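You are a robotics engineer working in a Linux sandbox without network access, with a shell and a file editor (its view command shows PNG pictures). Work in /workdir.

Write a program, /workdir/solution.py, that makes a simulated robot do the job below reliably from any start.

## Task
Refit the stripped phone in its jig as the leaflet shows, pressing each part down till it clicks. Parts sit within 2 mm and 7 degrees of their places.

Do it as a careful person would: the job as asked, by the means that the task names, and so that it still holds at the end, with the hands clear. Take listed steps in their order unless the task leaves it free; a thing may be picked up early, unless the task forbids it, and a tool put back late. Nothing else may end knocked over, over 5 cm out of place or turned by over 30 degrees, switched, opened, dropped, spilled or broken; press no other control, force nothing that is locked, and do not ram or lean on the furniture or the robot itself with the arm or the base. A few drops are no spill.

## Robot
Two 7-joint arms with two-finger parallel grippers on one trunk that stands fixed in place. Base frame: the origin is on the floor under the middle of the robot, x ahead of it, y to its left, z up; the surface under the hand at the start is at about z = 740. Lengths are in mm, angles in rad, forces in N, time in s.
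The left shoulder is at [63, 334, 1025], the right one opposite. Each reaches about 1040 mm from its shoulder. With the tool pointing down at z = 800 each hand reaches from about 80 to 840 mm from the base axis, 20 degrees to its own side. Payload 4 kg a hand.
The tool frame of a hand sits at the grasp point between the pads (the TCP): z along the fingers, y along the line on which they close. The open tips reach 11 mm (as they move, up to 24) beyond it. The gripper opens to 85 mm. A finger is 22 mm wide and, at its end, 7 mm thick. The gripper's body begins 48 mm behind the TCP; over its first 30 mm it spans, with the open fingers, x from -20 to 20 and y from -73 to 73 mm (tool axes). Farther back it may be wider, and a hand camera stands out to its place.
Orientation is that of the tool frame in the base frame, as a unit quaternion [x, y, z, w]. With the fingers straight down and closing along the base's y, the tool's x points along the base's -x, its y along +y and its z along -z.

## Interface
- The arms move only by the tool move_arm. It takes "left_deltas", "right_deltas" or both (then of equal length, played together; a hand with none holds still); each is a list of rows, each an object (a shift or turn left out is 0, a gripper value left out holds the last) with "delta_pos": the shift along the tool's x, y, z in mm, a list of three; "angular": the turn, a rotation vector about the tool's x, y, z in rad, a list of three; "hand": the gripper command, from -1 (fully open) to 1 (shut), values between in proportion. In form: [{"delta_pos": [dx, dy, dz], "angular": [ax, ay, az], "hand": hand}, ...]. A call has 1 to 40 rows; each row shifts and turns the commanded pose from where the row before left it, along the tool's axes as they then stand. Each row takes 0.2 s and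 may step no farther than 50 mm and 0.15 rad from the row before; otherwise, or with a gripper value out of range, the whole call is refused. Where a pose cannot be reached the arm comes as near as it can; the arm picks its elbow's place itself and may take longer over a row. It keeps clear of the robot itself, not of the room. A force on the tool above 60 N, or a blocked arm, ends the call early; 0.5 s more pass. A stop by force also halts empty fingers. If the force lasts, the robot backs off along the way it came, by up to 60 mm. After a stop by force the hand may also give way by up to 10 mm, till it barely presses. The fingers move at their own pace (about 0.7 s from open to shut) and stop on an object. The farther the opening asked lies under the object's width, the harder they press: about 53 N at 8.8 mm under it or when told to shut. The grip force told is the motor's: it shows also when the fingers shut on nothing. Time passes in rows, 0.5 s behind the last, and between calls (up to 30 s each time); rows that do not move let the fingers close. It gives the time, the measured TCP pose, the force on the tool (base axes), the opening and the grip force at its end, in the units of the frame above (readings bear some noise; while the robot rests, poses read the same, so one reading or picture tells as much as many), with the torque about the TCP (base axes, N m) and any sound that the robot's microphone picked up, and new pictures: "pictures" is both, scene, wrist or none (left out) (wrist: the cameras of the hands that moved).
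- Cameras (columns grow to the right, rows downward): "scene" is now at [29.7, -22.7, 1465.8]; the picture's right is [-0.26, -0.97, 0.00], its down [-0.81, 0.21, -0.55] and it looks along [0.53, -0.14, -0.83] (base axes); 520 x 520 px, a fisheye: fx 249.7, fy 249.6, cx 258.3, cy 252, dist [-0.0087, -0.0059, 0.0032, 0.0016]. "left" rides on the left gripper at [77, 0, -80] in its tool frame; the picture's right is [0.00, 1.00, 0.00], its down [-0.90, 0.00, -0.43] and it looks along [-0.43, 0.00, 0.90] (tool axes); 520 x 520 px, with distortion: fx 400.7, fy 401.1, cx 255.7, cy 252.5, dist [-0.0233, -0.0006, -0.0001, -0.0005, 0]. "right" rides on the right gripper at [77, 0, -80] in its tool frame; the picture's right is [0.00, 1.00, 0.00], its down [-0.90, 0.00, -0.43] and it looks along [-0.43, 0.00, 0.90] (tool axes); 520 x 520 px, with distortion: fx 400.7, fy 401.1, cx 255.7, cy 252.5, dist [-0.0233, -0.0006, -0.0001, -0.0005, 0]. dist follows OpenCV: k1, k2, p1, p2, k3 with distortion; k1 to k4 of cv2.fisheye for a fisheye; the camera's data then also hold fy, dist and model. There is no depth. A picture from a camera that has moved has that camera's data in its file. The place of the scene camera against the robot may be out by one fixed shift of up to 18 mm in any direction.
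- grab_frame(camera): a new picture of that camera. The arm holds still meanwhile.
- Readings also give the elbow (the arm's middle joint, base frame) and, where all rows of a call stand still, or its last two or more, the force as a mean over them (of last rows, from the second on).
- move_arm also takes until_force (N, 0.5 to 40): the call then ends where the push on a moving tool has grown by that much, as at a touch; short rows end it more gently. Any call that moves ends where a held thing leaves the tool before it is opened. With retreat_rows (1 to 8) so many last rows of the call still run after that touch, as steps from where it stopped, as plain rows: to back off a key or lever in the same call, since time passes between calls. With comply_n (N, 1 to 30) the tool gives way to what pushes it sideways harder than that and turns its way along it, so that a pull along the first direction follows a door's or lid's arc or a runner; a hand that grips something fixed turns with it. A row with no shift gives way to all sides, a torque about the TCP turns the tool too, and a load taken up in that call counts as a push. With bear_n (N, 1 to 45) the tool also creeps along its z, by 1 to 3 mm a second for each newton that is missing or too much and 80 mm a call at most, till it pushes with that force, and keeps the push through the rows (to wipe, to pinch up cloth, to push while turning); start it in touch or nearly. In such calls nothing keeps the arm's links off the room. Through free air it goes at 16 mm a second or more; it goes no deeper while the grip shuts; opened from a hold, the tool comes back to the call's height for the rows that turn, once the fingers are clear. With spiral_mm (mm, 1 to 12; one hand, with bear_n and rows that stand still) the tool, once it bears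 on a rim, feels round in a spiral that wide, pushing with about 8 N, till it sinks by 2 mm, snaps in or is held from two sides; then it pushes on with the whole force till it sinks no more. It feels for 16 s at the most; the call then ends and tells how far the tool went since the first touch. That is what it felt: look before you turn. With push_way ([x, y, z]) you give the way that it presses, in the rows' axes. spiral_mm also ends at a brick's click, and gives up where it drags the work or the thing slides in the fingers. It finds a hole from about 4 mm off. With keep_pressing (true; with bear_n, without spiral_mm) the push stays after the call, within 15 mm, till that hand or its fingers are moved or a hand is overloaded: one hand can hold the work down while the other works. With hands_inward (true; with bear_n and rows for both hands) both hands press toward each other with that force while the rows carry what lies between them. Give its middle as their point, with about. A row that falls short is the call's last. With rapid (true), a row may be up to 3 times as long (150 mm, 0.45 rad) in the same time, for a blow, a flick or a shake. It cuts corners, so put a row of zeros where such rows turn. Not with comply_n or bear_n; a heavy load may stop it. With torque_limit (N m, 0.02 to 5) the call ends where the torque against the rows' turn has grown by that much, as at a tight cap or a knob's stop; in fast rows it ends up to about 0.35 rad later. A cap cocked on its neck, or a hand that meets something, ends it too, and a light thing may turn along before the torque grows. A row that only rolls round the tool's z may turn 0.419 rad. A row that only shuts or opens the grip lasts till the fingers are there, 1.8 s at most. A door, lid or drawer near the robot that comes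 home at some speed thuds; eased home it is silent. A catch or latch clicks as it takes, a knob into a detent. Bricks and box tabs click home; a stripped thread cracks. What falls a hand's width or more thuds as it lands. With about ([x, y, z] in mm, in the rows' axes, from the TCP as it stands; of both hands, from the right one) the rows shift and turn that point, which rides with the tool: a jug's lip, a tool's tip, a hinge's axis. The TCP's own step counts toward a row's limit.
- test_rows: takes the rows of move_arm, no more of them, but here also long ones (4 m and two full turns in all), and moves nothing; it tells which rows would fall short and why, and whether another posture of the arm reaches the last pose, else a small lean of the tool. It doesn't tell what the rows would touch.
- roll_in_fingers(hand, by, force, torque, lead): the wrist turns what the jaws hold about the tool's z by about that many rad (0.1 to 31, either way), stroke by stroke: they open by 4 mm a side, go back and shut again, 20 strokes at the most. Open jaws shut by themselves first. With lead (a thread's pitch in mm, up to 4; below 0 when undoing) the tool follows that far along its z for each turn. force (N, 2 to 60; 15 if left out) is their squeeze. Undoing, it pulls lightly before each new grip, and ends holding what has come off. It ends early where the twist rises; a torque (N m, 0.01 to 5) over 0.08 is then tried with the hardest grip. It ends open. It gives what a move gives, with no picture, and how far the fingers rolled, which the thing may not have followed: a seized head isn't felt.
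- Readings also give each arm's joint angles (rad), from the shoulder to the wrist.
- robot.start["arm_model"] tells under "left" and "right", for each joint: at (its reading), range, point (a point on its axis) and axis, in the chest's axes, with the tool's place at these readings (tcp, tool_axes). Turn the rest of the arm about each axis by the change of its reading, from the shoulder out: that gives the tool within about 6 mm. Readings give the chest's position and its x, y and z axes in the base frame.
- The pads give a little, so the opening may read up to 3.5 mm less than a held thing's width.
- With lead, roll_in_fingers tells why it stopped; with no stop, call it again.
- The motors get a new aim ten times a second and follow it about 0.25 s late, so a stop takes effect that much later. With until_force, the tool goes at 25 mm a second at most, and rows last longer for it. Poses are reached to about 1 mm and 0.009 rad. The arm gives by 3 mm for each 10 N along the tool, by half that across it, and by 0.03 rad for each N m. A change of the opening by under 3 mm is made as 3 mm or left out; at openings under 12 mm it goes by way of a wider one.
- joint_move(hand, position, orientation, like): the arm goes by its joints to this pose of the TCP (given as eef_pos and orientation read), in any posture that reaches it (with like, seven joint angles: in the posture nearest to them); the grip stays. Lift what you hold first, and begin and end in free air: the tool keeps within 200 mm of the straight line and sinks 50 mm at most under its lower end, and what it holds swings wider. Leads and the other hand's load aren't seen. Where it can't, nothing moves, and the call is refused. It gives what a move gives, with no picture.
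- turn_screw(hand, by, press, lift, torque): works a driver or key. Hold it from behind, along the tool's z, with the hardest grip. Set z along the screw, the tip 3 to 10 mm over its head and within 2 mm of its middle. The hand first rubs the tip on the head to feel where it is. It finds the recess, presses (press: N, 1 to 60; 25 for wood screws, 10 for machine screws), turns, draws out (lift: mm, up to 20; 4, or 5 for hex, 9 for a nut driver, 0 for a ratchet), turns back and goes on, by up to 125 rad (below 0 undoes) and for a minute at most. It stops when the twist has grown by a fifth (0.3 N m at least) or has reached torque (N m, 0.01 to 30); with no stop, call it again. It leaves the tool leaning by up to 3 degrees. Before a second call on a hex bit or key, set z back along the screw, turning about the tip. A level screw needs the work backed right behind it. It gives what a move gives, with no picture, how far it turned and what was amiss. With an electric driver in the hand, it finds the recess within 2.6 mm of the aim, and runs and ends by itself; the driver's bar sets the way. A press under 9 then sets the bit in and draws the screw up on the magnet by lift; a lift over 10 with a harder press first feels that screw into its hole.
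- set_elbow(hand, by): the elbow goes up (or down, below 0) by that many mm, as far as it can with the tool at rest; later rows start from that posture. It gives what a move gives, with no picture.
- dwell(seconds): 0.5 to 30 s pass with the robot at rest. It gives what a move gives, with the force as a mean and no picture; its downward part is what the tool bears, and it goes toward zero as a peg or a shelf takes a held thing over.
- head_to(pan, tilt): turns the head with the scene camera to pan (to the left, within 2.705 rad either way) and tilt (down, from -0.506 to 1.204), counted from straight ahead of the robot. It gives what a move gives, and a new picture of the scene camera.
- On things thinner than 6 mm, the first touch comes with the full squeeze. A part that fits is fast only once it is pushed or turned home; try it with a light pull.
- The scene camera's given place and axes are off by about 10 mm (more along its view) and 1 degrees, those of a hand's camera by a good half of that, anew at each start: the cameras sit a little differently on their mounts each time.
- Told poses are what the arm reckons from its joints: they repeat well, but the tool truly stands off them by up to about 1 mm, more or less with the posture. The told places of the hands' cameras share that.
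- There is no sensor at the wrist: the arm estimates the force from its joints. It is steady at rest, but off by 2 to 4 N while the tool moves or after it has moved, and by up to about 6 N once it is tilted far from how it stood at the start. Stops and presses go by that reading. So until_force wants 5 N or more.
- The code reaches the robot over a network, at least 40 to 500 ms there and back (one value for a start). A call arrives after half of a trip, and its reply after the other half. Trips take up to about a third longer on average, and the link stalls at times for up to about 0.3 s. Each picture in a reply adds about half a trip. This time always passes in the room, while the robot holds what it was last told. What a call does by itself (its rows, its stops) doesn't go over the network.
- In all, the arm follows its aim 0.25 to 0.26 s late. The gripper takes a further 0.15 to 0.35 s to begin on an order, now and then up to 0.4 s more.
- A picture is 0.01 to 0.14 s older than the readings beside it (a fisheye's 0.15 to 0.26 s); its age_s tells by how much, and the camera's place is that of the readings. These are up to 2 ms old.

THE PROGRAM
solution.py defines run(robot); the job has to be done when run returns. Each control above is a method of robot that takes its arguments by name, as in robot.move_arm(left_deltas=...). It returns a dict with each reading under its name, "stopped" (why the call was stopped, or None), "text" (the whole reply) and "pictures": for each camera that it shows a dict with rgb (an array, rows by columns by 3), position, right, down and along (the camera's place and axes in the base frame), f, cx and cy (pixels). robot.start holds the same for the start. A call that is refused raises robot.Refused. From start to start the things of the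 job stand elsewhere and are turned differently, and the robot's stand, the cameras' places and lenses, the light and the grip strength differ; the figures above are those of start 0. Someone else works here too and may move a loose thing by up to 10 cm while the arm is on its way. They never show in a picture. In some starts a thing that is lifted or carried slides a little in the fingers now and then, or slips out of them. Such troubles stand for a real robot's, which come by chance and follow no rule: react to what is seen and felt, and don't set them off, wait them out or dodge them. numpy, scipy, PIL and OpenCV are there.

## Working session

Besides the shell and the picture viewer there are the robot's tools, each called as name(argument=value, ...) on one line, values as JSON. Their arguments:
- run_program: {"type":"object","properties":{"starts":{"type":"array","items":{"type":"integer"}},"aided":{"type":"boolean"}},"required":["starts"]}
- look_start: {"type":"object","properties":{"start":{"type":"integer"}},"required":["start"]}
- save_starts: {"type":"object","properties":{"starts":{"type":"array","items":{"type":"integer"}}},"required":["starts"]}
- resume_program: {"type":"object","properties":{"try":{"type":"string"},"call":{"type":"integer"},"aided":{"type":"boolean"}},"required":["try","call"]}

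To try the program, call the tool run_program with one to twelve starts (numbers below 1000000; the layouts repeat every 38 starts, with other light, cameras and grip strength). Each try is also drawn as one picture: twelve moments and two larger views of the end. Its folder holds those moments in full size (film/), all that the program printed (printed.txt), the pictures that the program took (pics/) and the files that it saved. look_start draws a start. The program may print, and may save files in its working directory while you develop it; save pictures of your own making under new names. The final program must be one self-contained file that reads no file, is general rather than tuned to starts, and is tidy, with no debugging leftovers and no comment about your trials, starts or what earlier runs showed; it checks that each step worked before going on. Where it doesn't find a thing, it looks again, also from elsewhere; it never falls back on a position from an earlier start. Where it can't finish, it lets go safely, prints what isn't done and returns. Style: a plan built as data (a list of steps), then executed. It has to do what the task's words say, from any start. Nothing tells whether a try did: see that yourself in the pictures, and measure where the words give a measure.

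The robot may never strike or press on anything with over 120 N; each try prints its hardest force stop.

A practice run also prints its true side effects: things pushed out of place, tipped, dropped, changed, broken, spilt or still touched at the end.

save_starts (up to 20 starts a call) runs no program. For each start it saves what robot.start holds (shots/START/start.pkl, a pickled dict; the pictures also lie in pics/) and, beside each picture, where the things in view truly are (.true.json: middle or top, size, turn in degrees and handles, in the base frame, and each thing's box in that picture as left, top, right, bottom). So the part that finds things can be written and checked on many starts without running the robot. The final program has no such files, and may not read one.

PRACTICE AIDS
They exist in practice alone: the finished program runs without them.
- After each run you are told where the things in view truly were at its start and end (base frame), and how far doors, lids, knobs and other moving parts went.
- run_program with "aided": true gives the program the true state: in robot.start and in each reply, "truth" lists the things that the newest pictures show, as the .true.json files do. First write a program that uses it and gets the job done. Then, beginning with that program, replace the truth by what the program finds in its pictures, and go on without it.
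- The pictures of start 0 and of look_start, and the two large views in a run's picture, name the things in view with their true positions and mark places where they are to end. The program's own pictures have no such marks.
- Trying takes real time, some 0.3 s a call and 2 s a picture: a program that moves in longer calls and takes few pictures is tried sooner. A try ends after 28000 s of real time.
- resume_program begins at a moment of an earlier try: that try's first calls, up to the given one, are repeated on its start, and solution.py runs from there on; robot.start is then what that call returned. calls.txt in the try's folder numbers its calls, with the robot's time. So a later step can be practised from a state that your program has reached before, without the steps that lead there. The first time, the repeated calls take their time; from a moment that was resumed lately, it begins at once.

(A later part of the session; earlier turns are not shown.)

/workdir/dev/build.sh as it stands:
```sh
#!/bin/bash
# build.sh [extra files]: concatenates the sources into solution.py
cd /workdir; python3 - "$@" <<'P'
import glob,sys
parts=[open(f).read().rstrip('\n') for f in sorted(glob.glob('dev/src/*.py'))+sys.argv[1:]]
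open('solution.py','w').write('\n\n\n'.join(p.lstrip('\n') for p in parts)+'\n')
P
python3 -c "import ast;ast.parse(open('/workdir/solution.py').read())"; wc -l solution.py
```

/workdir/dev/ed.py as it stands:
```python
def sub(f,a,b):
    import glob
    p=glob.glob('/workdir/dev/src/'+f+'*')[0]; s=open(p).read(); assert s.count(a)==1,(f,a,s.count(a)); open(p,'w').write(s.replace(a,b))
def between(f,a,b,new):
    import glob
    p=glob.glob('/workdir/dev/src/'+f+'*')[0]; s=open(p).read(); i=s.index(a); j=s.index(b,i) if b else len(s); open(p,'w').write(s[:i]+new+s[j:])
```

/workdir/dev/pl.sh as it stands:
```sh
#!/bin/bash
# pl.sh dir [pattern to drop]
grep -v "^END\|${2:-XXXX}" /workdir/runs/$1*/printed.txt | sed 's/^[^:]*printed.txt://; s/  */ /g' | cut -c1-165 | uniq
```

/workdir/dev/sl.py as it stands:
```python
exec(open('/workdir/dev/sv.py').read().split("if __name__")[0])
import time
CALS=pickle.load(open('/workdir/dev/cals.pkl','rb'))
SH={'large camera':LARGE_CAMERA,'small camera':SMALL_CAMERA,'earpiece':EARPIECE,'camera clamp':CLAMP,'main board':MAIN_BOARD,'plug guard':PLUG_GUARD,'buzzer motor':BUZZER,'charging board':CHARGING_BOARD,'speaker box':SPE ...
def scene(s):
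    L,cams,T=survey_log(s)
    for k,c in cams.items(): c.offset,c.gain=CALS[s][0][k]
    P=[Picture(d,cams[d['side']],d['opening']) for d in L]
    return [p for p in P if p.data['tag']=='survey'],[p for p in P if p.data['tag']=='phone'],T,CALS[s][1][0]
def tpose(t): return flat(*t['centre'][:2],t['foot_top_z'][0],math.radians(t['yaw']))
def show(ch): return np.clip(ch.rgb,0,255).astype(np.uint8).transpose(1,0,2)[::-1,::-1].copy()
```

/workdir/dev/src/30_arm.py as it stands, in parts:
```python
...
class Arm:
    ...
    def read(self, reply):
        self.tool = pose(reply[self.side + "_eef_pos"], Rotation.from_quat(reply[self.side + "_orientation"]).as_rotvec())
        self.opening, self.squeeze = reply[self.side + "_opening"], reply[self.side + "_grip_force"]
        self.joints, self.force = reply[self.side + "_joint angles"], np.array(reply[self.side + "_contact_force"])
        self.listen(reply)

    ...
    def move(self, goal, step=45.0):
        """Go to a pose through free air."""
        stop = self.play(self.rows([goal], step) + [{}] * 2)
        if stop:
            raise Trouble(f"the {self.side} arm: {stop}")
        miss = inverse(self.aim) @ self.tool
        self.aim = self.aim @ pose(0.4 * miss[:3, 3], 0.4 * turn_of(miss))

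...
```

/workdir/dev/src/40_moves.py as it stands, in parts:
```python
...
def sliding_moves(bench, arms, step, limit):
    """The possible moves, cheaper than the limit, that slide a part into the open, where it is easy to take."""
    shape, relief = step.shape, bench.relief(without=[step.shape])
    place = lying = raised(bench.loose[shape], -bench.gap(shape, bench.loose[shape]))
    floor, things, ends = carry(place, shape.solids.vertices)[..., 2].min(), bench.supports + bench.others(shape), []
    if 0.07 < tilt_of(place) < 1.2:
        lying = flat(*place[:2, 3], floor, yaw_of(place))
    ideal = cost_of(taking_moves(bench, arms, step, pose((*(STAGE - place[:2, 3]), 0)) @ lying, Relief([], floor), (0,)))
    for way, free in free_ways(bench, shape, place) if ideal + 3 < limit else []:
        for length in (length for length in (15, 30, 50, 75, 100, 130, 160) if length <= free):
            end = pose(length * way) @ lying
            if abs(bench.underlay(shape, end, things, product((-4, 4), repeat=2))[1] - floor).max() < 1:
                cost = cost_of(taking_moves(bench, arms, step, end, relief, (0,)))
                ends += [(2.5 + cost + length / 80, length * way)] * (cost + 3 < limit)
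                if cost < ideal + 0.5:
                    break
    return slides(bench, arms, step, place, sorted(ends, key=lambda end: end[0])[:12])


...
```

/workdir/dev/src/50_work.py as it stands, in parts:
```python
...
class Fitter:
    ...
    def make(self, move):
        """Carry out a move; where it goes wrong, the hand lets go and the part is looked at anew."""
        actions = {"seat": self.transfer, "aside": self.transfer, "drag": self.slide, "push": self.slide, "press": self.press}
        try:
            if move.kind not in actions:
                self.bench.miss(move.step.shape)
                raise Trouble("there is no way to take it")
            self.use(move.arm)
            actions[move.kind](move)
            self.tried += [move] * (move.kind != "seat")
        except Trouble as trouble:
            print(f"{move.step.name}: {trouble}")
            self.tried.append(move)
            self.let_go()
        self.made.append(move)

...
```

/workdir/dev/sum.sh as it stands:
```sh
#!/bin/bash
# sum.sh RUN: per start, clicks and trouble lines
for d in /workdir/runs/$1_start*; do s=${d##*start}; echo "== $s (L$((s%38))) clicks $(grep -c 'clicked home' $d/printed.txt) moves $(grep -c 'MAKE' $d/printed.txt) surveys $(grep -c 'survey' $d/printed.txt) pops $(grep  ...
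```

```bash
cd /workdir; python3 - <<'E'
exec(open('dev/ed.py').read())
sub('40','''                ends += [(2.5 + cost + length / 80, length * way)] * (cost + 3 < limit)
''','''                if cost + 3 < limit:
                    ends.append((2.5 + cost + length / 80, length * way))
''')
sub('50','''            self.tried += [move] * (move.kind != "seat")
''','''            if move.kind != "seat":
                self.tried.append(move)
''')
E
time python3 dev/t_plan.py 2>&1 | cut -c1-200 | tail -40
```

```text
0 10s charging: ribbon aside r 7.7 lean 0.00 p9
1 7s small ca:  seat l 4.0 lean 0.00 p5
2 6s 
3 10s plug gua:  seat l 5.4 lean 0.35 p9
4 11s plug gua:  seat l 5.4 lean 0.50 p9
5 9s main boa:  seat l 4.7 lean 0.20 p9
6 9s charging: ribbon aside r 6.5 lean 0.00 p9
7 9s charging:  drag r 9.0 lean 0.50 [-100.    0.]
8 7s 
9 6s buzzer:  seat r 3.7 lean 0.20 p9 | charging:  seat r 3.5 lean 0.00 p9
10 6s 
11 6s 
12 8s main boa:  seat l 4.8 lean 0.10 p5
13 13s earpiece:  drag l 8.3 lean 0.50 [-130.    0.] | charging: ribbon aside r 8.2 lean 0.00 p9
14 11s plug gua:  drag l 7.0 lean 0.65 [-48.  13.]
15 12s small ca:  aside l 5.4 lean 0.00 p9 | PRESS small ca 3.2 0.20 [-10.7  -0. ] | large ca:  seat r 4.9 lean 0.35 p9 | PRESS large ca 4.3 0.35 [-10.3  -0. ] | earpiece:  seat r 5.3 lean 0.35 p5 | c
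16 6s 
17 6s PRESS small ca 1.6 0.00 [-3.5  0. ] | PRESS large ca 1.7 0.00 [3.5 0. ] | charging:  seat r 3.9 lean 0.00 p9
18 6s 
19 6s 
20 16s small ca:  seat l 5.1 lean 0.35 p9 | main boa:  drag l 7.4 lean 0.50 [-100.    0.]
21 8s ribbon:  aside r 7.1 lean 0.07 p9
22 9s charging:  drag l 8.2 lean 0.20 [-13.   7.]
23 6s 
24 7s 
25 7s 
26 9s charging:  drag r 10.3 lean 0.65 [-113. -113.]
27 6s 
28 6s 
29 5s 
30 11s small ca:  seat r 5.0 lean 0.20 p9 | main boa:  drag l 9.1 lean 0.65 [-130.    0.]
31 10s small ca:  seat l 4.6 lean 0.20 p9 | buzzer: ribbon aside r 5.9 lean 0.00 p9
32 10s small ca:  seat l 5.1 lean 0.35 p9 | main boa:  drag l 8.3 lean 0.50 [-126.   34.]
33 6s 
34 6s 
35 6s 
36 7s 
37 6s 
real	2m35.337s
user	5m1.070s
sys	0m2.807s
```

```bash
cd /workdir; dev/build.sh dev/dbg.py dev/x_drop.py; python3 -c "import ast;ast.parse(open('solution.py').read())"
```

```text
1888 solution.py
```

run_program(starts=[190,192,194,196,197,204,205,207,210,211,216,220], aided=true)

```text
start 190: the program ran to its end; ended at 2855 s after 1399 calls; force stops 0; side effects: none; picture: runs/035_start190/film.png
truly, at the start (base frame, mm): large camera middle [640.0, 230.0, 755.0], turned -65.0 degrees; small camera middle [591.0, 257.0, 748.0], turned -170.0 degrees; earpiece middle [480.0, 76.0, 742.0], turned 31.0 degrees; camera clamp middle [542.0, 301.0, 755.0], turned -65.0 degrees; main board middle [621.0, 345.0, 747.0], turned -11.0 degrees; plug guard middle [524.0, -41.0, 743.0], turned -156.0 degrees; buzzer motor middle [501.0, 38.0, 742.0], turned 1.0 degrees; charging board middle [548.0, -161.0, 747.0], turned -88.0 degrees; speaker box middle [445.0, -259.0, 755.0], turned -78.0 degrees; flat battery pack middle [497.0, -151.0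, 754.0], turned -78.0 degrees; ribbon link middle [569.0, -166.0, 754.0], turned -78.0 degrees; beige module board middle [486.0, -184.0, 746.0], turned -78.0 degrees; grey module board middle [565.0, 262.0, 746.0], turned -65.0 degrees; stripped phone middle [626.0, 45.0, 762.0], turned -90.0 degrees
truly, at the end (base frame, mm): main board middle [611.0, 91.0, 762.0], turned -90.0 degrees; buzzer motor middle [629.0, -14.0, 763.0], turned 90.0 degrees; charging board middle [607.0, -14.0, 762.0], turned -90.0 degrees; speaker box middle [648.0, -14.0, 763.0], turned -90.0 degrees; flat battery pack middle [626.0, 37.0, 763.0], turned -90.0 degrees; ribbon link middle [607.0, 36.0, 767.0], turned 90.0 degrees; beige module board middle [486.0, -184.0, 746.0], turned -78.0 degrees; grey module board middle [565.0, 262.0, 746.0], turned -65.0 degrees; stripped phone middle [626.0, 46.0, 762.0], turned -90.0 degrees

start 192: the program ran to its end; ended at 1446 s after 744 calls; force stops 0; side effects: none; picture: runs/035_start192/film.png
truly, at the start (base frame, mm): large camera middle [661.0, 225.0, 755.0], turned -92.0 degrees; small camera middle [566.0, 284.0, 748.0], turned 72.0 degrees; earpiece middle [670.0, 287.0, 754.0], turned 76.0 degrees; camera clamp middle [605.0, 332.0, 755.0], turned -92.0 degrees; main board middle [428.0, 146.0, 742.0], turned 104.0 degrees; plug guard middle [615.0, 152.0, 743.0], turned -100.0 degrees; buzzer motor middle [743.0, -106.0, 742.0], turned 73.0 degrees; charging board middle [385.0, -181.0, 742.0], turned -33.0 degrees; speaker box middle [471.0, -270.0, 755.0], turned -123.0 degrees; flat battery pack middle [584.0, -230.0, 754.0], turned -123.0 degrees; ribbon link middle [624.0, -291.0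, 754.0], turned -123.0 degrees; beige module board middle [552.0, -245.0, 746.0], turned -123.0 degrees; grey module board middle [608.0, 287.0, 746.0], turned -92.0 degrees; stripped phone middle [626.0, -5.0, 762.0], turned -90.0 degrees
truly, at the end (base frame, mm): large camera middle [648.0, 56.0, 764.0], turned -90.0 degrees; small camera middle [648.0, 39.0, 763.0], turned 90.0 degrees; earpiece middle [613.0, 66.0, 763.0], turned -90.0 degrees; camera clamp middle [648.0, 48.0, 765.0], turned -90.0 degrees; main board middle [611.0, 41.0, 762.0], turned -90.0 degrees; plug guard middle [607.0, 30.0, 764.0], turned -90.0 degrees; buzzer motor middle [629.0, -64.0, 763.0], turned 90.0 degrees; charging board middle [607.0, -64.0, 762.0], turned -91.0 degrees; flat battery pack middle [626.0, -13.0, 763.0], turned -91.0 degrees; ribbon link middle [607.0, -14.0, 764.0], turned -90.0 degrees; beige module board middle [552.0, -245.0, 746.0], turned -123.0 degrees; grey module board middle [608.0, 287.0, 746.0], turned -92.0 degrees; stripped phone middle [626.0, -4.0, 762.0], turned -90.0 degrees

start 194: the program ran to its end; ended at 1588 s after 799 calls; force stops 0; side effects: none; picture: runs/035_start194/film.png
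truly, at the start (base frame, mm): small camera middle [763.0, 78.0, 743.0], turned -178.0 degrees; earpiece middle [594.0, 51.0, 742.0], turned 130.0 degrees; main board middle [535.0, -38.0, 742.0], turned -142.0 degrees; plug guard middle [889.0, 329.0, 743.0], turned -155.0 degrees; buzzer motor middle [724.0, 188.0, 742.0], turned -56.0 degrees; charging board middle [599.0, -131.0, 747.0], turned 129.0 degrees; speaker box middle [570.0, -307.0, 755.0], turned -73.0 degrees; flat battery pack middle [613.0, -195.0, 754.0], turned -73.0 degrees; ribbon link middle [685.0, -205.0, 754.0], turned -73.0 degrees; beige module board middle [604.0, -229.0, 746.0], turned -73.0 degrees; stripped phone middle [676.0, 45.0, 762.0], turned -90.0 degrees
truly, at the end (base frame, mm): large camera middle [698.0, 106.0, 764.0], turned -90.0 degrees; small camera middle [698.0, 89.0, 763.0], turned 90.0 degrees; earpiece middle [663.0, 116.0, 763.0], turned 91.0 degrees; camera clamp middle [698.0, 98.0, 765.0], turned -90.0 degrees; main board middle [661.0, 91.0, 762.0], turned -90.0 degrees; plug guard middle [657.0, 80.0, 764.0], turned 90.0 degrees; buzzer motor middle [679.0, -14.0, 763.0], turned 90.0 degrees; charging board middle [657.0, -14.0, 762.0], turned -90.0 degrees; speaker box middle [697.0, -14.0, 763.0], turned -90.0 degrees; flat battery pack middle [676.0, 37.0, 763.0], turned -90.0 degrees; ribbon link middle [657.0, 36.0, 764.0], turned -90.0 degrees; beige module board middle [604.0, -229.0, 746.0], turned -73.0 degrees; grey module board middle [643.0, 333.0, 746.0], turned -84.0 degrees; stripped phone middle [676.0, 46.0, 762.0], turned -90.0 degrees

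start 196: the program ran to its end; ended at 1934 s after 1015 calls; force stops 1, the hardest at 60 N; side effects: rb bracket on the floor; picture: runs/035_start196/film.png
truly, at the start (base frame, mm): large camera middle [689.0, 91.0, 755.0], turned -93.0 degrees; small camera middle [599.0, 218.0, 748.0], turned -178.0 degrees; earpiece middle [664.0, 288.0, 742.0], turned 70.0 degrees; camera clamp middle [634.0, 198.0, 755.0], turned -93.0 degrees; main board middle [495.0, 131.0, 742.0], turned -23.0 degrees; plug guard middle [488.0, -107.0, 743.0], turned -160.0 degrees; charging board middle [619.0, -306.0, 747.0], turned -132.0 degrees; speaker box middle [473.0, -351.0, 755.0], turned -101.0 degrees; flat battery pack middle [563.0, -272.0, 754.0], turned -101.0 degrees; ribbon link middle [623.0, -314.0, 754.0], turned -101.0 degrees; grey module board middle [637.0, 153.0, 746.0], turned -93.0 degrees; beige module board middle [540.0, -298.0, 746.0], turned -101.0 degrees; stripped phone middle [626.0, -55.0, 762.0], turned -90.0 degrees; refit leaflet middle [908.0, -3.0, 873.0], turned -93.0 degrees
truly, at the end (base frame, mm): large camera middle [648.0, 6.0, 764.0], turned -90.0 degrees; small camera middle [648.0, -11.0, 763.0], turned 180.0 degrees; main board middle [611.0, -9.0, 762.0], turned -90.0 degrees; buzzer motor middle [629.0, -114.0, 763.0], turned 90.0 degrees; flat battery pack middle [626.0, -63.0, 763.0], turned -90.0 degrees; ribbon link middle [607.0, -64.0, 764.0], turned -90.0 degrees; beige module board middle [540.0, -298.0, 746.0], turned -101.0 degrees; grey module board middle [637.0, 153.0, 746.0], turned -93.0 degrees; stripped phone middle [626.0, -54.0, 762.0], turned -90.0 degrees

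start 197: the program ran to its end; ended at 1380 s after 698 calls; force stops 0; side effects: none; picture: runs/035_start197/film.png
truly, at the start (base frame, mm): large camera middle [671.0, 180.0, 755.0], turned -90.0 degrees; small camera middle [721.0, 132.0, 743.0], turned -2.0 degrees; earpiece middle [510.0, 306.0, 742.0], turned 8.0 degrees; camera clamp middle [611.0, 285.0, 755.0], turned -90.0 degrees; main board middle [476.0, 33.0, 742.0], turned -61.0 degrees; plug guard middle [718.0, 37.0, 743.0], turned 145.0 degrees; buzzer motor middle [714.0, -87.0, 742.0], turned 169.0 degrees; charging board middle [868.0, -256.0, 742.0], turned -55.0 degrees; speaker box middle [506.0, -321.0, 755.0], turned -121.0 degrees; flat battery pack middle [618.0, -278.0, 754.0], turned -121.0 degrees; ribbon link middle [659.0, -338.0, 754.0], turned -121.0 degrees; stripped phone middle [626.0, -5.0, 762.0], turned -90.0 degrees; grey module board middle [616.0, 240.0, 746.0], turned -90.0 degrees; beige module board middle [587.0, -294.0, 746.0], turned -121.0 degrees
truly, at the end (base frame, mm): large camera middle [648.0, 55.0, 764.0], turned -180.0 degrees; small camera middle [648.0, 38.0, 763.0], turned 1.0 degrees; earpiece middle [613.0, 66.0, 763.0], turned 90.0 degrees; camera clamp middle [648.0, 48.0, 765.0], turned -90.0 degrees; main board middle [611.0, 41.0, 762.0], turned -90.0 degrees; plug guard middle [607.0, 29.0, 764.0], turned 91.0 degrees; buzzer motor middle [629.0, -65.0, 763.0], turned 91.0 degrees; charging board middle [607.0, -65.0, 762.0], turned -91.0 degrees; speaker box middle [648.0, -65.0, 763.0], turned -89.0 degrees; flat battery pack middle [626.0, -14.0, 763.0], turned -90.0 degrees; ribbon link middle [607.0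, -15.0, 764.0], turned -90.0 degrees; beige module board middle [587.0, -294.0, 746.0], turned -121.0 degrees; grey module board middle [616.0, 240.0, 746.0], turned -90.0 degrees; stripped phone middle [626.0, -5.0, 762.0], turned -90.0 degrees

start 204: the program crashed; ended at 1637 s after 815 calls; force stops 0; side effects: none; picture: runs/035_start204/film.png
truly, at the start (base frame, mm): large camera middle [671.0, 180.0, 755.0], turned -90.0 degrees; small camera middle [441.0, 130.0, 743.0], turned 117.0 degrees; earpiece middle [427.0, 69.0, 742.0], turned -58.0 degrees; camera clamp middle [611.0, 285.0, 755.0], turned -90.0 degrees; main board middle [471.0, -18.0, 742.0], turned -166.0 degrees; plug guard middle [799.0, 315.0, 743.0], turned 81.0 degrees; buzzer motor middle [789.0, -242.0, 742.0], turned -103.0 degrees; charging board middle [484.0, -152.0, 746.0], turned 113.0 degrees; speaker box middle [483.0, -317.0, 755.0], turned -87.0 degrees; flat battery pack middle [550.0, -218.0, 754.0], turned -87.0 degrees; ribbon link middle [619.0, -244.0, 754.0], turned -87.0 degrees; beige module board middle [534.0, -249.0, 746.0], turned -87.0 degrees; stripped phone middle [626.0, -5.0, 762.0], turned -90.0 degrees; grey module board middle [616.0, 240.0, 746.0], turned -90.0 degrees
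truly, at the end (base frame, mm): 
                                                                                                                                                                                                                                                                                                                                                                                                                                                                                                                                                                                                                                                                                                                                                                                                                                                                                                                                                                                                                                                                                                                        
Traceback (most recent call last):
  File "solution.py", line 1266, in slides
    tool = pose(-2 * way) @ next(tool for tool in behind if own.lift(carry(tool, skin)) < 0)
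                            ~~~~^^^^^^^^^^^^^^^^^^^^^^^^^^^^^^^^^^^^^^^^^^^^^^^^^^^^^^^^^^^^
StopIteration

The above exception was the direct cause of the following exception:

Traceback (most recent call last):
  File "solution.py", line 1888, in run
    G['g'],G['modes']=_plan(robot); print(G['modes']); _run2(robot)
                                                       ~~~~~^^^^^^^
  File "solution.py", line 1849, in run
    try: _run(Spy(robot))
         ~~~~^^^^^^^^^^^^
  File "solution.py", line 1753, in run
    fitter.fit(step)
    ~~~~~~~~~~^^^^^^
  File "solution.py", line 1880, in _f
    try: _fit(f,step)
         ~~~~^^^^^^^^
  File "solution.py", line 1571, in fit
    self.advance(step)
    ~~~~~~~~~~~~^^^^^^
  File "solution.py", line 1528, in advance
    move = self.choose(step)
  File "solution.py", line 1793, in new
    r=old(*a,**k); after(r,*a,**k); return r
  File "solution.py", line 1523, in choose
    moves += nudging_moves(bench, arms, step, limit)
RuntimeError: generator raised StopIteration

start 205: the program crashed; ended at 1569 s after 805 calls; force stops 0; side effects: none; picture: runs/035_start205/film.png
truly, at the start (base frame, mm): large camera middle [693.0, 119.0, 755.0], turned -92.0 degrees; small camera middle [720.0, 209.0, 748.0], turned 43.0 degrees; earpiece middle [849.0, -115.0, 742.0], turned 36.0 degrees; camera clamp middle [637.0, 227.0, 755.0], turned -92.0 degrees; main board middle [732.0, 253.0, 746.0], turned 67.0 degrees; plug guard middle [792.0, 13.0, 743.0], turned 5.0 degrees; buzzer motor middle [658.0, -463.0, 747.0], turned -98.0 degrees; charging board middle [610.0, -384.0, 747.0], turned -71.0 degrees; speaker box middle [630.0, -433.0, 755.0], turned -100.0 degrees; flat battery pack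 middle [718.0, -351.0, 754.0], turned -100.0 degrees; ribbon link middle [778.0, -392.0, 754.0], turned -100.0 degrees; beige module board middle [695.0, -378.0, 746.0], turned -100.0 degrees; grey module board middle [640.0, 181.0, 746.0], turned -92.0 degrees; stripped phone middle [726.0, -105.0, 762.0], turned -90.0 degrees
truly, at the end (base frame, mm): large camera middle [748.0, -45.0, 764.0], turned -88.0 degrees; small camera middle [748.0, -62.0, 763.0], turned -90.0 degrees; earpiece middle [713.0, -34.0, 763.0], turned 90.0 degrees; camera clamp middle [748.0, -52.0, 765.0], turned -90.0 degrees; main board middle [711.0, -59.0, 762.0], turned -90.0 degrees; plug guard middle [792.0, 13.0, 743.0], turned 5.0 degrees; buzzer motor middle [729.0, -165.0, 763.0], turned -91.0 degrees; charging board middle [707.0, -165.0, 762.0], turned -90.0 degrees; speaker box middle [748.0, -165.0, 763.0], turned -90.0 degrees; flat battery pack middle [726.0, -114.0, 763.0], turned -90.0 degrees; ribbon link middle [709.0, -115.0, 767.0], turned 90.0 degrees; stripped phone middle [726.0, -105.0, 762.0], turned -90.0 degrees; grey module board middle [640.0, 181.0, 746.0], turned -92.0 degrees; refit leaflet middle [975.0, -138.0, 873.0], turned -88.0 degrees; beige module board middle [695.0, -378.0, 746.0], turned -100.0 degrees
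                                                                                                                                                                                                                                                                                                                                                                                                                                                                                                                                                                                                                                                                                                                                                                                                                                                                                                                                                                                                                                                                                                                        
Traceback (most recent call last):
  File "solution.py", line 1266, in slides
    tool = pose(-2 * way) @ next(tool for tool in behind if own.lift(carry(tool, skin)) < 0)
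                            ~~~~^^^^^^^^^^^^^^^^^^^^^^^^^^^^^^^^^^^^^^^^^^^^^^^^^^^^^^^^^^^^
StopIteration

The above exception was the direct cause of the following exception:

Traceback (most recent call last):
  File "solution.py", line 1888, in run
    G['g'],G['modes']=_plan(robot); print(G['modes']); _run2(robot)
                                                       ~~~~~^^^^^^^
  File "solution.py", line 1849, in run
    try: _run(Spy(robot))
         ~~~~^^^^^^^^^^^^
  File "solution.py", line 1753, in run
    fitter.fit(step)
    ~~~~~~~~~~^^^^^^
  File "solution.py", line 1880, in _f
    try: _fit(f,step)
         ~~~~^^^^^^^^
  File "solution.py", line 1571, in fit
    self.advance(step)
    ~~~~~~~~~~~~^^^^^^
  File "solution.py", line 1528, in advance
    move = self.choose(step)
  File "solution.py", line 1793, in new
    r=old(*a,**k); after(r,*a,**k); return r
  File "solution.py", line 1523, in choose
    moves += nudging_moves(bench, arms, step, limit)
RuntimeError: generator raised StopIteration

start 207: the program ran to its end; ended at 1633 s after 852 calls; force stops 0; side effects: none; picture: runs/035_start207/film.png
truly, at the start (base frame, mm): large camera middle [541.0, 82.0, 755.0], turned -122.0 degrees; small camera middle [570.0, 175.0, 748.0], turned 107.0 degrees; earpiece middle [485.0, 208.0, 747.0], turned -163.0 degrees; camera clamp middle [545.0, 203.0, 755.0], turned -122.0 degrees; main board middle [528.0, 293.0, 745.0], turned 3.0 degrees; plug guard middle [595.0, 352.0, 743.0], turned 14.0 degrees; buzzer motor middle [773.0, -326.0, 747.0], turned 5.0 degrees; charging board middle [624.0, -253.0, 747.0], turned 132.0 degrees; speaker box middle [615.0, -379.0, 755.0], turned -84.0 degrees; flat battery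 pack middle [678.0, -278.0, 754.0], turned -84.0 degrees; ribbon link middle [748.0, -301.0, 754.0], turned -84.0 degrees; grey module board middle [526.0, 162.0, 746.0], turned -122.0 degrees; beige module board middle [663.0, -309.0, 746.0], turned -84.0 degrees
truly, at the end (base frame, mm): main board middle [661.0, -9.0, 762.0], turned -90.0 degrees; plug guard middle [657.0, -21.0, 764.0], turned 90.0 degrees; flat battery pack middle [676.0, -64.0, 763.0], turned -90.0 degrees; ribbon link middle [657.0, -65.0, 764.0], turned 90.0 degrees; grey module board middle [526.0, 163.0, 746.0], turned -122.0 degrees; beige module board middle [663.0, -309.0, 746.0], turned -84.0 degrees; stripped phone middle [676.0, -55.0, 762.0], turned -90.0 degrees

start 210: the program crashed; ended at 1633 s after 854 calls; force stops 1, the hardest at 60 N; side effects: none; picture: runs/035_start210/film.png
truly, at the start (base frame, mm): large camera middle [686.0, 213.0, 755.0], turned -86.0 degrees; small camera middle [855.0, 333.0, 743.0], turned 151.0 degrees; earpiece middle [510.0, 223.0, 742.0], turned -155.0 degrees; camera clamp middle [619.0, 313.0, 755.0], turned -86.0 degrees; main board middle [867.0, 257.0, 742.0], turned -12.0 degrees; plug guard middle [463.0, 366.0, 743.0], turned 153.0 degrees; buzzer motor middle [565.0, -80.0, 747.0], turned -7.0 degrees; charging board middle [559.0, -326.0, 742.0], turned 49.0 degrees; speaker box middle [456.0, -217.0, 755.0], turned -99.0 degrees; flat battery pack middle [544.0, -135.0, 754.0], turned -99.0 degrees; ribbon link middle [605.0, -175.0, 754.0], turned -99.0 degrees; beige module board middle [521.0, -161.0, 746.0], turned -99.0 degrees; grey module board middle [627.0, 269.0, 746.0], turned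 -86.0 degrees; stripped phone middle [626.0, 45.0, 762.0], turned -90.0 degrees
truly, at the end (base frame, mm): large camera middle [648.0, 105.0, 764.0], turned 0.0 degrees; small camera middle [648.0, 88.0, 763.0], turned -90.0 degrees; earpiece middle [613.0, 116.0, 763.0], turned -90.0 degrees; camera clamp middle [648.0, 97.0, 765.0], turned -90.0 degrees; main board middle [611.0, 91.0, 762.0], turned -90.0 degrees; buzzer motor middle [629.0, -15.0, 763.0], turned -90.0 degrees; flat battery pack middle [626.0, 36.0, 763.0], turned -89.0 degrees; ribbon link middle [605.0, -75.0, 756.0], turned -96.0 degrees; beige module board middle [521.0, -161.0, 746.0], turned -99.0 degrees; stripped phone middle [626.0, 45.0, 762.0], turned -90.0 degrees; refit leaflet middle [853.0, -74.0, 873.0], turned -70.0 degrees; grey module board middle [614.0, 260.0, 746.0], turned -83.0 degrees
                                                                                                                                                                                                                                                                                                                                                                                                                                                                                                                                                                                                                                                                                                                                                                                                                                                          
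Traceback (most recent call last):
  File "solution.py", line 1266, in slides
    tool = pose(-2 * way) @ next(tool for tool in behind if own.lift(carry(tool, skin)) < 0)
                            ~~~~^^^^^^^^^^^^^^^^^^^^^^^^^^^^^^^^^^^^^^^^^^^^^^^^^^^^^^^^^^^^
StopIteration

The above exception was the direct cause of the following exception:

Traceback (most recent call last):
  File "solution.py", line 1888, in run
    G['g'],G['modes']=_plan(robot); print(G['modes']); _run2(robot)
                                                       ~~~~~^^^^^^^
  File "solution.py", line 1849, in run
    try: _run(Spy(robot))
         ~~~~^^^^^^^^^^^^
  File "solution.py", line 1753, in run
    fitter.fit(step)
    ~~~~~~~~~~^^^^^^
  File "solution.py", line 1880, in _f
    try: _fit(f,step)
         ~~~~^^^^^^^^
  File "solution.py", line 1571, in fit
    self.advance(step)
    ~~~~~~~~~~~~^^^^^^
  File "solution.py", line 1543, in advance
    looked, move = move, self.choose(step)
                         ~~~~~~~~~~~^^^^^^
  File "solution.py", line 1793, in new
    r=old(*a,**k); after(r,*a,**k); return r
  File "solution.py", line 1518, in choose
    moves += [*sliding_moves(bench, arms, step, cost_of(moves, self.tried)), *clearing_moves(bench, arms, step, self.tried)]
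             ^^^^^^^^^^^^^^^^^^^^^^^^^^^^^^^^^^^^^^^^^^^^^^^^^^^^^^^^^^^^^^^^^^^^^^^^^^^^^^^^^^^^^^^^^^^^^^^^^^^^^^^^^^^^^^^
RuntimeError: generator raised StopIteration

start 211: the program ran to its end; ended at 1781 s after 1026 calls; force stops 0; side effects: none; picture: runs/035_start211/film.png
truly, at the start (base frame, mm): large camera middle [751.0, 297.0, 755.0], turned -74.0 degrees; small camera middle [589.0, 100.0, 743.0], turned -127.0 degrees; earpiece middle [464.0, 320.0, 742.0], turned 81.0 degrees; camera clamp middle [664.0, 382.0, 755.0], turned -74.0 degrees; main board middle [537.0, 70.0, 742.0], turned -53.0 degrees; plug guard middle [547.0, 401.0, 743.0], turned -58.0 degrees; buzzer motor middle [609.0, -245.0, 747.0], turned -128.0 degrees; charging board middle [477.0, -56.0, 742.0], turned -40.0 degrees; speaker box middle [651.0, -235.0, 755.0], turned -77.0 degrees; flat battery pack middle [701.0, -126.0, 754.0], turned -77.0 degrees; ribbon link middle [773.0, -140.0, 754.0], turned -77.0 degrees; grey module board middle [681.0, 340.0, 746.0], turned -74.0 degrees; beige module board middle [690.0, -159.0, 746.0], turned -77.0 degrees; stripped phone middle [676.0, 95.0, 762.0], turned -90.0 degrees
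truly, at the end (base frame, mm): large camera middle [717.0, 153.0, 767.0], turned -97.0 degrees; small camera middle [717.0, 136.0, 767.0], turned -93.0 degrees; earpiece middle [683.0, 165.0, 765.0], turned -93.0 degrees; camera clamp middle [717.0, 145.0, 769.0], turned -93.0 degrees; main board middle [680.0, 140.0, 764.0], turned -93.0 degrees; buzzer motor middle [692.0, 34.0, 765.0], turned -91.0 degrees; charging board middle [670.0, 35.0, 764.0], turned -93.0 degrees; speaker box middle [711.0, 33.0, 766.0], turned -93.0 degrees; flat battery pack middle [678.0, 79.0, 766.0], turned -87.0 degrees; grey module board middle [681.0, 340.0, 746.0], turned -74.0 degrees; beige module board middle [690.0, -159.0, 746.0], turned -77.0 degrees; stripped phone middle [692.0, 94.0, 765.0], turned -93.0 degrees

start 216: the program ran to its end; ended at 1425 s after 718 calls; force stops 0; side effects: none; picture: runs/035_start216/film.png
truly, at the start (base frame, mm): large camera middle [657.0, 339.0, 755.0], turned -68.0 degrees; small camera middle [491.0, 179.0, 743.0], turned -134.0 degrees; earpiece middle [748.0, 250.0, 742.0], turned 129.0 degrees; camera clamp middle [563.0, 415.0, 755.0], turned -68.0 degrees; main board middle [494.0, 315.0, 745.0], turned 154.0 degrees; plug guard middle [560.0, 363.0, 748.0], turned 147.0 degrees; buzzer motor middle [491.0, 99.0, 742.0], turned -165.0 degrees; charging board middle [864.0, -128.0, 742.0], turned 83.0 degrees; speaker box middle [519.0, -243.0, 755.0], turned -103.0 degrees; flat battery pack middle [612.0, -167.0, 754.0], turned -103.0 degrees; ribbon link middle [670.0, -211.0, 754.0], turned -103.0 degrees; grey module board middle [584.0, 375.0, 746.0], turned -68.0 degrees; stripped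 phone middle [626.0, 95.0, 762.0], turned -90.0 degrees; beige module board middle [588.0, -192.0, 746.0], turned -103.0 degrees
truly, at the end (base frame, mm): large camera middle [648.0, 155.0, 764.0], turned -92.0 degrees; small camera middle [648.0, 138.0, 763.0], turned 179.0 degrees; earpiece middle [613.0, 166.0, 763.0], turned 90.0 degrees; camera clamp middle [648.0, 147.0, 765.0], turned -90.0 degrees; main board middle [611.0, 140.0, 762.0], turned -90.0 degrees; plug guard middle [607.0, 129.0, 764.0], turned 90.0 degrees; buzzer motor middle [629.0, 35.0, 763.0], turned -91.0 degrees; charging board middle [607.0, 35.0, 762.0], turned -90.0 degrees; speaker box middle [648.0, 35.0, 763.0], turned -90.0 degrees; flat battery pack middle [626.0, 86.0, 763.0], turned -90.0 degrees; ribbon link middle [607.0, 85.0, 764.0], turned -90.0 degrees; grey module board middle [584.0, 375.0, 746.0], turned -68.0 degrees; beige module board middle [588.0, -192.0, 746.0], turned -103.0 degrees; stripped phone middle [626.0, 95.0, 762.0], turned -90.0 degrees

start 220: the program crashed; ended at 956 s after 556 calls; force stops 0; side effects: none; picture: runs/035_start220/film.png
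truly, at the start (base frame, mm): large camera middle [662.0, 204.0, 755.0], turned -101.0 degrees; small camera middle [787.0, -87.0, 743.0], turned -103.0 degrees; earpiece middle [727.0, 135.0, 742.0], turned 142.0 degrees; camera clamp middle [623.0, 319.0, 755.0], turned -101.0 degrees; main board middle [891.0, 287.0, 742.0], turned 119.0 degrees; plug guard middle [559.0, -4.0, 743.0], turned -8.0 degrees; buzzer motor middle [555.0, 49.0, 742.0], turned -105.0 degrees; charging board middle [654.0, -183.0, 747.0], turned 152.0 degrees; speaker box middle [618.0, -361.0, 755.0], turned -75.0 degrees; flat battery pack middle [663.0, -250.0, 754.0], turned -75.0 degrees; ribbon link middle [735.0, -261.0, 754.0], turned -75.0 degrees; beige module board middle [654.0, -283.0, 746.0], turned -75.0 degrees; stripped phone middle [676.0, -5.0, 762.0], turned -90.0 degrees; grey module board middle [620.0, 274.0, 746.0], turned -101.0 degrees
truly, at the end (base frame, mm): 
                                                                                                                                                                                                                                                                                                                                                                                                                                                                                                                                                                                                                                                                                                                                                                                                                                                                                                                                                                                                                                                                                                                        
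Traceback (most recent call last):
  File "solution.py", line 1266, in slides
    tool = pose(-2 * way) @ next(tool for tool in behind if own.lift(carry(tool, skin)) < 0)
                            ~~~~^^^^^^^^^^^^^^^^^^^^^^^^^^^^^^^^^^^^^^^^^^^^^^^^^^^^^^^^^^^^
StopIteration

The above exception was the direct cause of the following exception:

Traceback (most recent call last):
  File "solution.py", line 1888, in run
    G['g'],G['modes']=_plan(robot); print(G['modes']); _run2(robot)
                                                       ~~~~~^^^^^^^
  File "solution.py", line 1849, in run
    try: _run(Spy(robot))
         ~~~~^^^^^^^^^^^^
  File "solution.py", line 1753, in run
    fitter.fit(step)
    ~~~~~~~~~~^^^^^^
  File "solution.py", line 1880, in _f
    try: _fit(f,step)
         ~~~~^^^^^^^^
  File "solution.py", line 1571, in fit
    self.advance(step)
    ~~~~~~~~~~~~^^^^^^
  File "solution.py", line 1528, in advance
    move = self.choose(step)
  File "solution.py", line 1793, in new
    r=old(*a,**k); after(r,*a,**k); return r
  File "solution.py", line 1523, in choose
    moves += nudging_moves(bench, arms, step, limit)
RuntimeError: generator raised StopIteration
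```

```bash
cd /workdir; dev/sum.sh 035 | grep -v "File \|~~\|\^\^\|^1  \|Traceback\|^1 *$" | cut -c1-140 | head -120
```

```text
== 190 (L0) clicks 10 moves 46 surveys 9 pops 0 calls 1399  3 aside 2 drag 4 push 
1 {'battery': 'drop', 'charging board': 'drop', 'ribbon': 'flip', 'camera clamp': 'off'}
1 camera clamp: the part is not in the fingers
1 battery: the right arm: stopped in row 5 (right hand): the held thing left the tool; the commanded pose is now the mea
1 ribbon: it does not click
1 GAVE UP the ribbon could not be found
7 plug guard: it does not click
1 GAVE UP the plug guard could not be fitted
1 Stopped: the plug guard could not be fitted. Not fitted: plug guard.
== 192 (L2) clicks 11 moves 29 surveys 4 pops 0 calls 744  3 aside 1 push 
1 {'small camera': 'drop', 'earpiece': 'drop', 'main board': 'flip', 'speaker': 'off'}
== 194 (L4) clicks 11 moves 32 surveys 2 pops 0 calls 799  4 aside 1 push 
1 {'camera clamp': 'drop', 'earpiece': 'drop', 'buzzer': 'flip', 'battery': 'off'}
1 earpiece: the part is not in the fingers
1 main board: the left arm: stopped in row 5 (left hand): the held thing left the tool; the commanded pose is now the me
== 196 (L6) clicks 11 moves 35 surveys 4 pops 0 calls 1015  5 aside 
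1 {'plug guard': 'drop', 'main board': 'drop', 'camera clamp': 'flip', 'small camera': 'off'}
1 camera clamp: it does not click
1 battery: the right arm: stopped in row 4 (right hand): the held thing left the tool; the commanded pose is now the mea
1 GAVE UP the camera clamp could not be fitted
== 197 (L7) clicks 11 moves 30 surveys 2 pops 0 calls 698  3 aside 1 drag 
1 {'plug guard': 'drop', 'buzzer': 'drop', 'large camera': 'flip', 'battery': 'off'}
1 earpiece: the left arm: stopped in row 4 (left hand): the held thing left the tool; the commanded pose is now the meas
1 plug guard: the part is not in the fingers
== 204 (L14) clicks 9 moves 28 surveys 6 pops 0 calls 815  1 aside 2 drag 2 push 
1 {'speaker': 'drop', 'battery': 'drop', 'ribbon': 'flip', 'buzzer': 'off'}
1 buzzer: the part is not in the fingers
1 ribbon: there is no free way
1 StopIteration
1 The above exception was the direct cause of the following exception:
1 RuntimeError: generator raised StopIteration
== 205 (L15) clicks 9 moves 31 surveys 3 pops 0 calls 805  5 aside 1 drag 2 push 
1 {'small camera': 'drop', 'camera clamp': 'drop', 'ribbon': 'flip', 'plug guard': 'off'}
1 ribbon: it does not click
1 StopIteration
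1 The above exception was the direct cause of the following exception:
1 RuntimeError: generator raised StopIteration
== 207 (L17) clicks 11 moves 34 surveys 3 pops 0 calls 852  2 aside 2 drag 2 push 
1 {'buzzer': 'drop', 'charging board': 'drop', 'earpiece': 'flip', 'plug guard': 'off'}
1 main board: the left arm: stopped in row 12 (left hand): the held thing left the tool; the commanded pose is now the m
1 ribbon: the part is not in the fingers
== 210 (L20) clicks 9 moves 38 surveys 2 pops 0 calls 854  1 aside 2 drag 11 push 
1 {'main board': 'drop', 'large camera': 'drop', 'small camera': 'flip', 'camera clamp': 'off'}
1 main board: the left arm: stopped in row 10 (left hand): the held thing left the tool; the commanded pose is now the m
2 camera clamp: something is in the way of the fingers
1 ribbon: the right arm: stopped in row 7 (right hand): the held thing left the tool; the commanded pose is now the meas
1 ribbon: the fingers do not touch down where they should
1 StopIteration
1 The above exception was the direct cause of the following exception:
1 RuntimeError: generator raised StopIteration
== 211 (L21) clicks 8 moves 35 surveys 1 pops 0 calls 1026  2 aside 3 push 
1 {'charging board': 'drop', 'ribbon': 'drop', 'earpiece': 'flip', 'large camera': 'off'}
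1 battery: the right arm: stopped in row 3 (right hand): the held thing left the tool; the commanded pose is now the mea
1 battery: it does not click
1 battery: the part is not in the fingers
1 battery: it does not click
1 battery: the part is not in the fingers
2 battery: it does not click
1 GAVE UP the battery could not be fitted
1 Stopped: the battery could not be fitted. Not fitted: battery, ribbon, plug guard.
== 216 (L26) clicks 11 moves 31 surveys 3 pops 0 calls 718  1 aside 2 drag 1 push 
1 {'earpiece': 'drop', 'small camera': 'drop', 'battery': 'flip', 'plug guard': 'off'}
1 small camera: the part is not in the fingers
== 220 (L30) clicks 9 moves 24 surveys 1 pops 0 calls 556  2 aside 1 drag 
1 {'large camera': 'drop', 'battery': 'drop', 'ribbon': 'flip', 'speaker': 'off'}
1 ribbon: there is no free way
1 StopIteration
1 The above exception was the direct cause of the following exception:
1 RuntimeError: generator raised StopIteration
```

```bash
cd /workdir; dev/pl.sh 035_start211 "bear F" | awk '/charging board: clicked/{f=1} f' | head -90
```

```text
charging board: clicked home
[522] choose battery seat right cost 2.66 open 72 w 63.3 put 0.1 lean 0.10 at [ 696.2 -125.5 772.2] yaw -2.91
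[530] measure battery 0.65 (700.4,-125.8,750.2 y-77.1 t0) true(701,-126,752 y-77 t0) 
[530] choose battery seat right cost 1.96 open 72 w 63.3 put 0.1 lean 0.10 at [ 696.7 -126.7 771.8] yaw -2.92
[530] MAKE battery seat
[535] grip 59.3 -> 64.0 22.4N z 772.6
[538] held 0.66 shift [0.92 0.47 0.1 ] turn [ 0.4 1.3 -0. ] phone (676.2,95.4,760.3 y-89.9 t0) true(677,86,774 y-89 t0) misfit 1.24
[540] feel F6 True miss [0.4 0.11 8.77] z 782.6
[541] held 0.68 shift [0.16 0.04 0.02] turn [-0.3 1.2 0.2] phone (676.0,95.5,759.8 y-89.8 t0) true(676,87,761 y-90 t1) misfit 1.13
[545] feel F6 True miss [ 0.8 -0.29 9.12] z 782.6
[546] held 0.68 shift [ 0.01 -0.02 0.01] turn [-0.3 0.6 -0.1] phone (675.6,95.7,759.6 y-89.8 t0) true(676,87,761 y-89 t1) misfit 1.19
[551] move_arm [] stopped in row 3 (right hand): the held thing left the tool; the commanded pose is now the measured one
battery: the right arm: stopped in row 3 (right hand): the held thing left the tool; the commanded pose is now the measured one
[554] after true(675,93,760 y-88 t2) (674.3,87.6,763.2 y-89.7 t3)
[554] choose battery press left cost 0.88 open 63 lean 0.00 at [675.7 86.7 789.9] yaw -1.57
[562] measure battery 0.65 (674.9,92.3,760.9 y-87.9 t0) true(675,93,760 y-88 t2) rel(-5.61,-0.89,1.05 y2.1 t0.0)
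[562] choose battery seat left cost 0.16 open 63 w 53.6 put 0 lean 0.00 at [674.9 92.3 783.1] yaw -1.53
[562] MAKE battery seat
[568] feel F6 True miss [-0.02 -0.16 6.42] z 779.5
[572] grip 49.6 -> 54.1 21.4N z 782.9
[575] held 0.65 shift [-0.02 -0.08 0. ] turn [ 1. 1. -0.] phone (676.1,95.4,760.6 y-89.7 t0) true(676,87,774 y-90 t2) misfit 1.03
[577] feel F6 True miss [ 1.34 -0.67 9.77] z 785.8
[578] held 0.62 shift [ 0.31 0.02 -0. ] turn [0.2 1. 0.2] phone (676.4,95.5,760.7 y-89.7 t0) true(677,86,764 y-90 t1) misfit 1.40
[582] feel F6 True miss [ 0.17 -0.45 9.97] z 786.1
[583] held 0.65 shift [ 0.01 -0.01 -0. ] turn [-0.1 0.3 -0. ] phone (676.7,95.5,760.5 y-89.6 t0) true(676,86,765 y-90 t0) misfit 0.47
[585] feel F6 True miss [-0.51 0.7 10.24] z 786.2
[586] held 0.66 shift [-0.01 0. -0. ] turn [-0.1 0. 0. ] phone (676.8,95.8,760.5 y-89.5 t0) true(676,87,764 y-89 t1) misfit 0.66
[588] feel F6 True miss [ 0.9 -0.15 10.65] z 786.6
[589] held 0.65 shift [ 0.01 0.01 -0. ] turn [0.2 0.1 0. ] phone (676.7,95.8,760.5 y-89.4 t0) true(678,87,765 y-90 t1) misfit 1.08
[592] after true(677,87,762 y-89 t3) (677.8,86.5,762.8 y-89.7 t0)
[592] choose battery press left cost 0.15 open 63 lean 0.00 at [676.8 86.8 790.9] yaw -1.56
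[598] measure battery 0.51 (677.3,86.6,762.0 y-89.7 t0) true(677,87,762 y-89 t3) rel(0.25,0.36,1.51 y-0.4 t0.0)
[598] choose battery press left cost 0.09 open 63 lean 0.00 at [677. 86.9 790.8] yaw -1.56
[598] MAKE battery press
[605] feel F8 True miss [ 0.23 -0.17 11.08] z 791.9
[618] feel F8 True miss [ 0.29 -0.07 10.78] z 791.6
[631] feel F8 True miss [ 0.47 -0.57 11.28] z 792.1
battery: it does not click
[640] after true(677,87,762 y-89 t3) (677.3,86.6,762.0 y-89.7 t0)
[640] choose battery seat left cost 0.25 open 63 w 53.6 put 0 lean 0.00 at [677.3 86.6 783.7] yaw -1.57
[646] measure battery 0.54 (676.7,87.1,762.0 y-89.5 t0) true(677,87,762 y-89 t3) rel(-0.18,-0.73,1.57 y-0.7 t0.0)
[646] choose battery seat left cost 0.26 open 63 w 53.6 put 0 lean 0.00 at [676.7 87.1 783.6] yaw -1.56
[646] MAKE battery seat
[652] feel F6 True miss [ 1.98 -0.36 7.65] z 781.3
[657] grip 49.6 -> 48.6 0.8N z 787.3
battery: the part is not in the fingers
[660] after true(674,87,762 y-89 t3) (676.7,87.1,762.0 y-89.5 t0)
[660] choose battery press left cost 0.11 open 63 lean 0.00 at [677.5 86.9 790.8] yaw -1.55
[666] measure battery 0.55 (673.0,86.9,762.0 y-88.2 t3) true(674,87,762 y-89 t3) rel(-0.18,-4.48,1.52 y0.4 t3.3)
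[666] choose battery seat left cost 2.90 open 72 w 63.3 put -0.1 lean 0.00 at [662.9 86.6 781.7] yaw -3.11
[672] measure battery 0.66 (673.8,87.1,762.3 y-89.4 t3) true(674,87,762 y-89 t3) rel(-0.46,-2.94,2.38 y-0.6 t3.4)
[672] choose battery seat left cost 2.85 open 72 w 63.3 put -0.1 lean 0.00 at [659.6 86.9 781.1] yaw -3.13
[672] MAKE battery seat
[680] grip 59.3 -> 64.0 22.2N z 781.4
[683] held 0.76 shift [ 0.17 0.29 -0. ] turn [ 0.4 0.8 -0.2] phone (676.2,95.7,760.0 y-88.8 t0) true(677,86,774 y-88 t1) misfit 0.41
[685] feel F6 True miss [ 0.66 -0.27 11.07] z 784.1
[686] held 0.74 shift [ 0.06 -0.04 0. ] turn [-0.3 0.2 0.1] phone (676.4,95.7,760.2 y-88.9 t0) true(677,86,765 y-88 t0) misfit 0.85
[690] feel F6 True miss [ 0.56 -0.25 10.94] z 784.2
[691] held 0.73 shift [ 0.05 -0. -0. ] turn [-0.1 0.2 0. ] phone (676.7,95.8,760.4 y-89.0 t0) true(677,87,764 y-88 t1) misfit 0.51
[695] feel F6 True miss [-0.16 -0.13 10.26] z 783.8
[696] held 0.74 shift [ 0. -0.01 0. ] turn [-0. 0.1 0. ] phone (676.7,95.8,760.3 y-89.0 t0) true(677,87,764 y-89 t1) misfit 0.09
[698] feel F6 True miss [ 0.57 -0.17 10.57] z 784.0
[699] held 0.71 shift [-0.01 -0.01 0. ] turn [-0.2 -0.1 -0. ] phone (676.7,95.7,760.5 y-89.0 t0) true(677,87,764 y-89 t1) misfit 0.67
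[702] after true(676,87,762 y-89 t3) (677.5,86.8,762.6 y-88.9 t0)
[702] choose battery press left cost 0.49 open 63 lean 0.00 at [676.9 86.7 790.8] yaw -1.55
[708] measure battery 0.52 (676.0,87.1,762.1 y-88.8 t0) true(676,87,762 y-89 t3) rel(-0.34,-1.35,1.67 y-0.1 t0.0)
[708] choose battery press left cost 0.11 open 63 lean 0.00 at [677.4 86.8 790.8] yaw -1.55
[708] MAKE battery press
[716] feel F8 True miss [ 0.61 -0.13 11.32] z 792.1
[729] feel F8 True miss [-0.09 0.27 10.82] z 791.6
[742] feel F8 True miss [ 0.21 -0.72 11.32] z 792.1
battery: it does not click
[751] after true(676,87,762 y-89 t3) (676.0,87.1,762.1 y-88.8 t0)
[751] choose battery seat left cost 2.20 open 63 w 53.6 put 0 lean 0.00 at [676. 87.1 783.7] yaw 1.59
[757] measure battery 0.64 (676.0,87.6,762.1 y-88.0 t0) true(676,87,762 y-89 t3) rel(-0.56,-1.23,1.52 y-0.2 t0.0)
[757] choose battery seat left cost 1.74 open 63 w 53.6 put 0 lean 0.00 at [676. 87.6 783.8] yaw 1.61
[757] MAKE battery seat
[763] feel F6 True miss [ 0.53 -0.09 9.12] z 782.9
[767] grip 49.6 -> 51.2 1.0N z 786.3
battery: the part is not in the fingers
[770] after true(672,86,762 y-91 t1) (676.0,87.6,762.1 y-88.0 t0)
[770] choose battery press left cost 0.10 open 63 lean 0.00 at [677.2 87.1 790.9] yaw 1.61
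[776] measure battery 0.73 (671.6,85.7,761.7 y-90.3 t0) true(672,86,762 y-91 t1) rel(1.14,-5.56,1.03 y-2.5 t0.0)
[776] choose battery push left cost 3.49 open 35 by [14. 0.] lean 0.00 at [633.6 85.7 788.3] yaw 1.57
[783] measure battery 0.68 (671.7,85.8,761.6 y-90.6 t0) true(672,86,762 y-91 t1) rel(0.78,-6.32,1.29 y-1.9 t0.0)
[783] choose battery push left cost 3.42 open 35 by [14. 0.] lean 0.00 at [633.7 85.8 788.2] yaw 1.57
[783] MAKE battery push
[791] feel F6 True miss [-0.01 0.05 9.08] z 783.3
[792] feel F15 False miss [-0.01 -0.45 1.2 ] z 784.5
[794] after true(684,86,762 y-89 t2) (681.7,85.5,761.6 y-90.6 t0)
```

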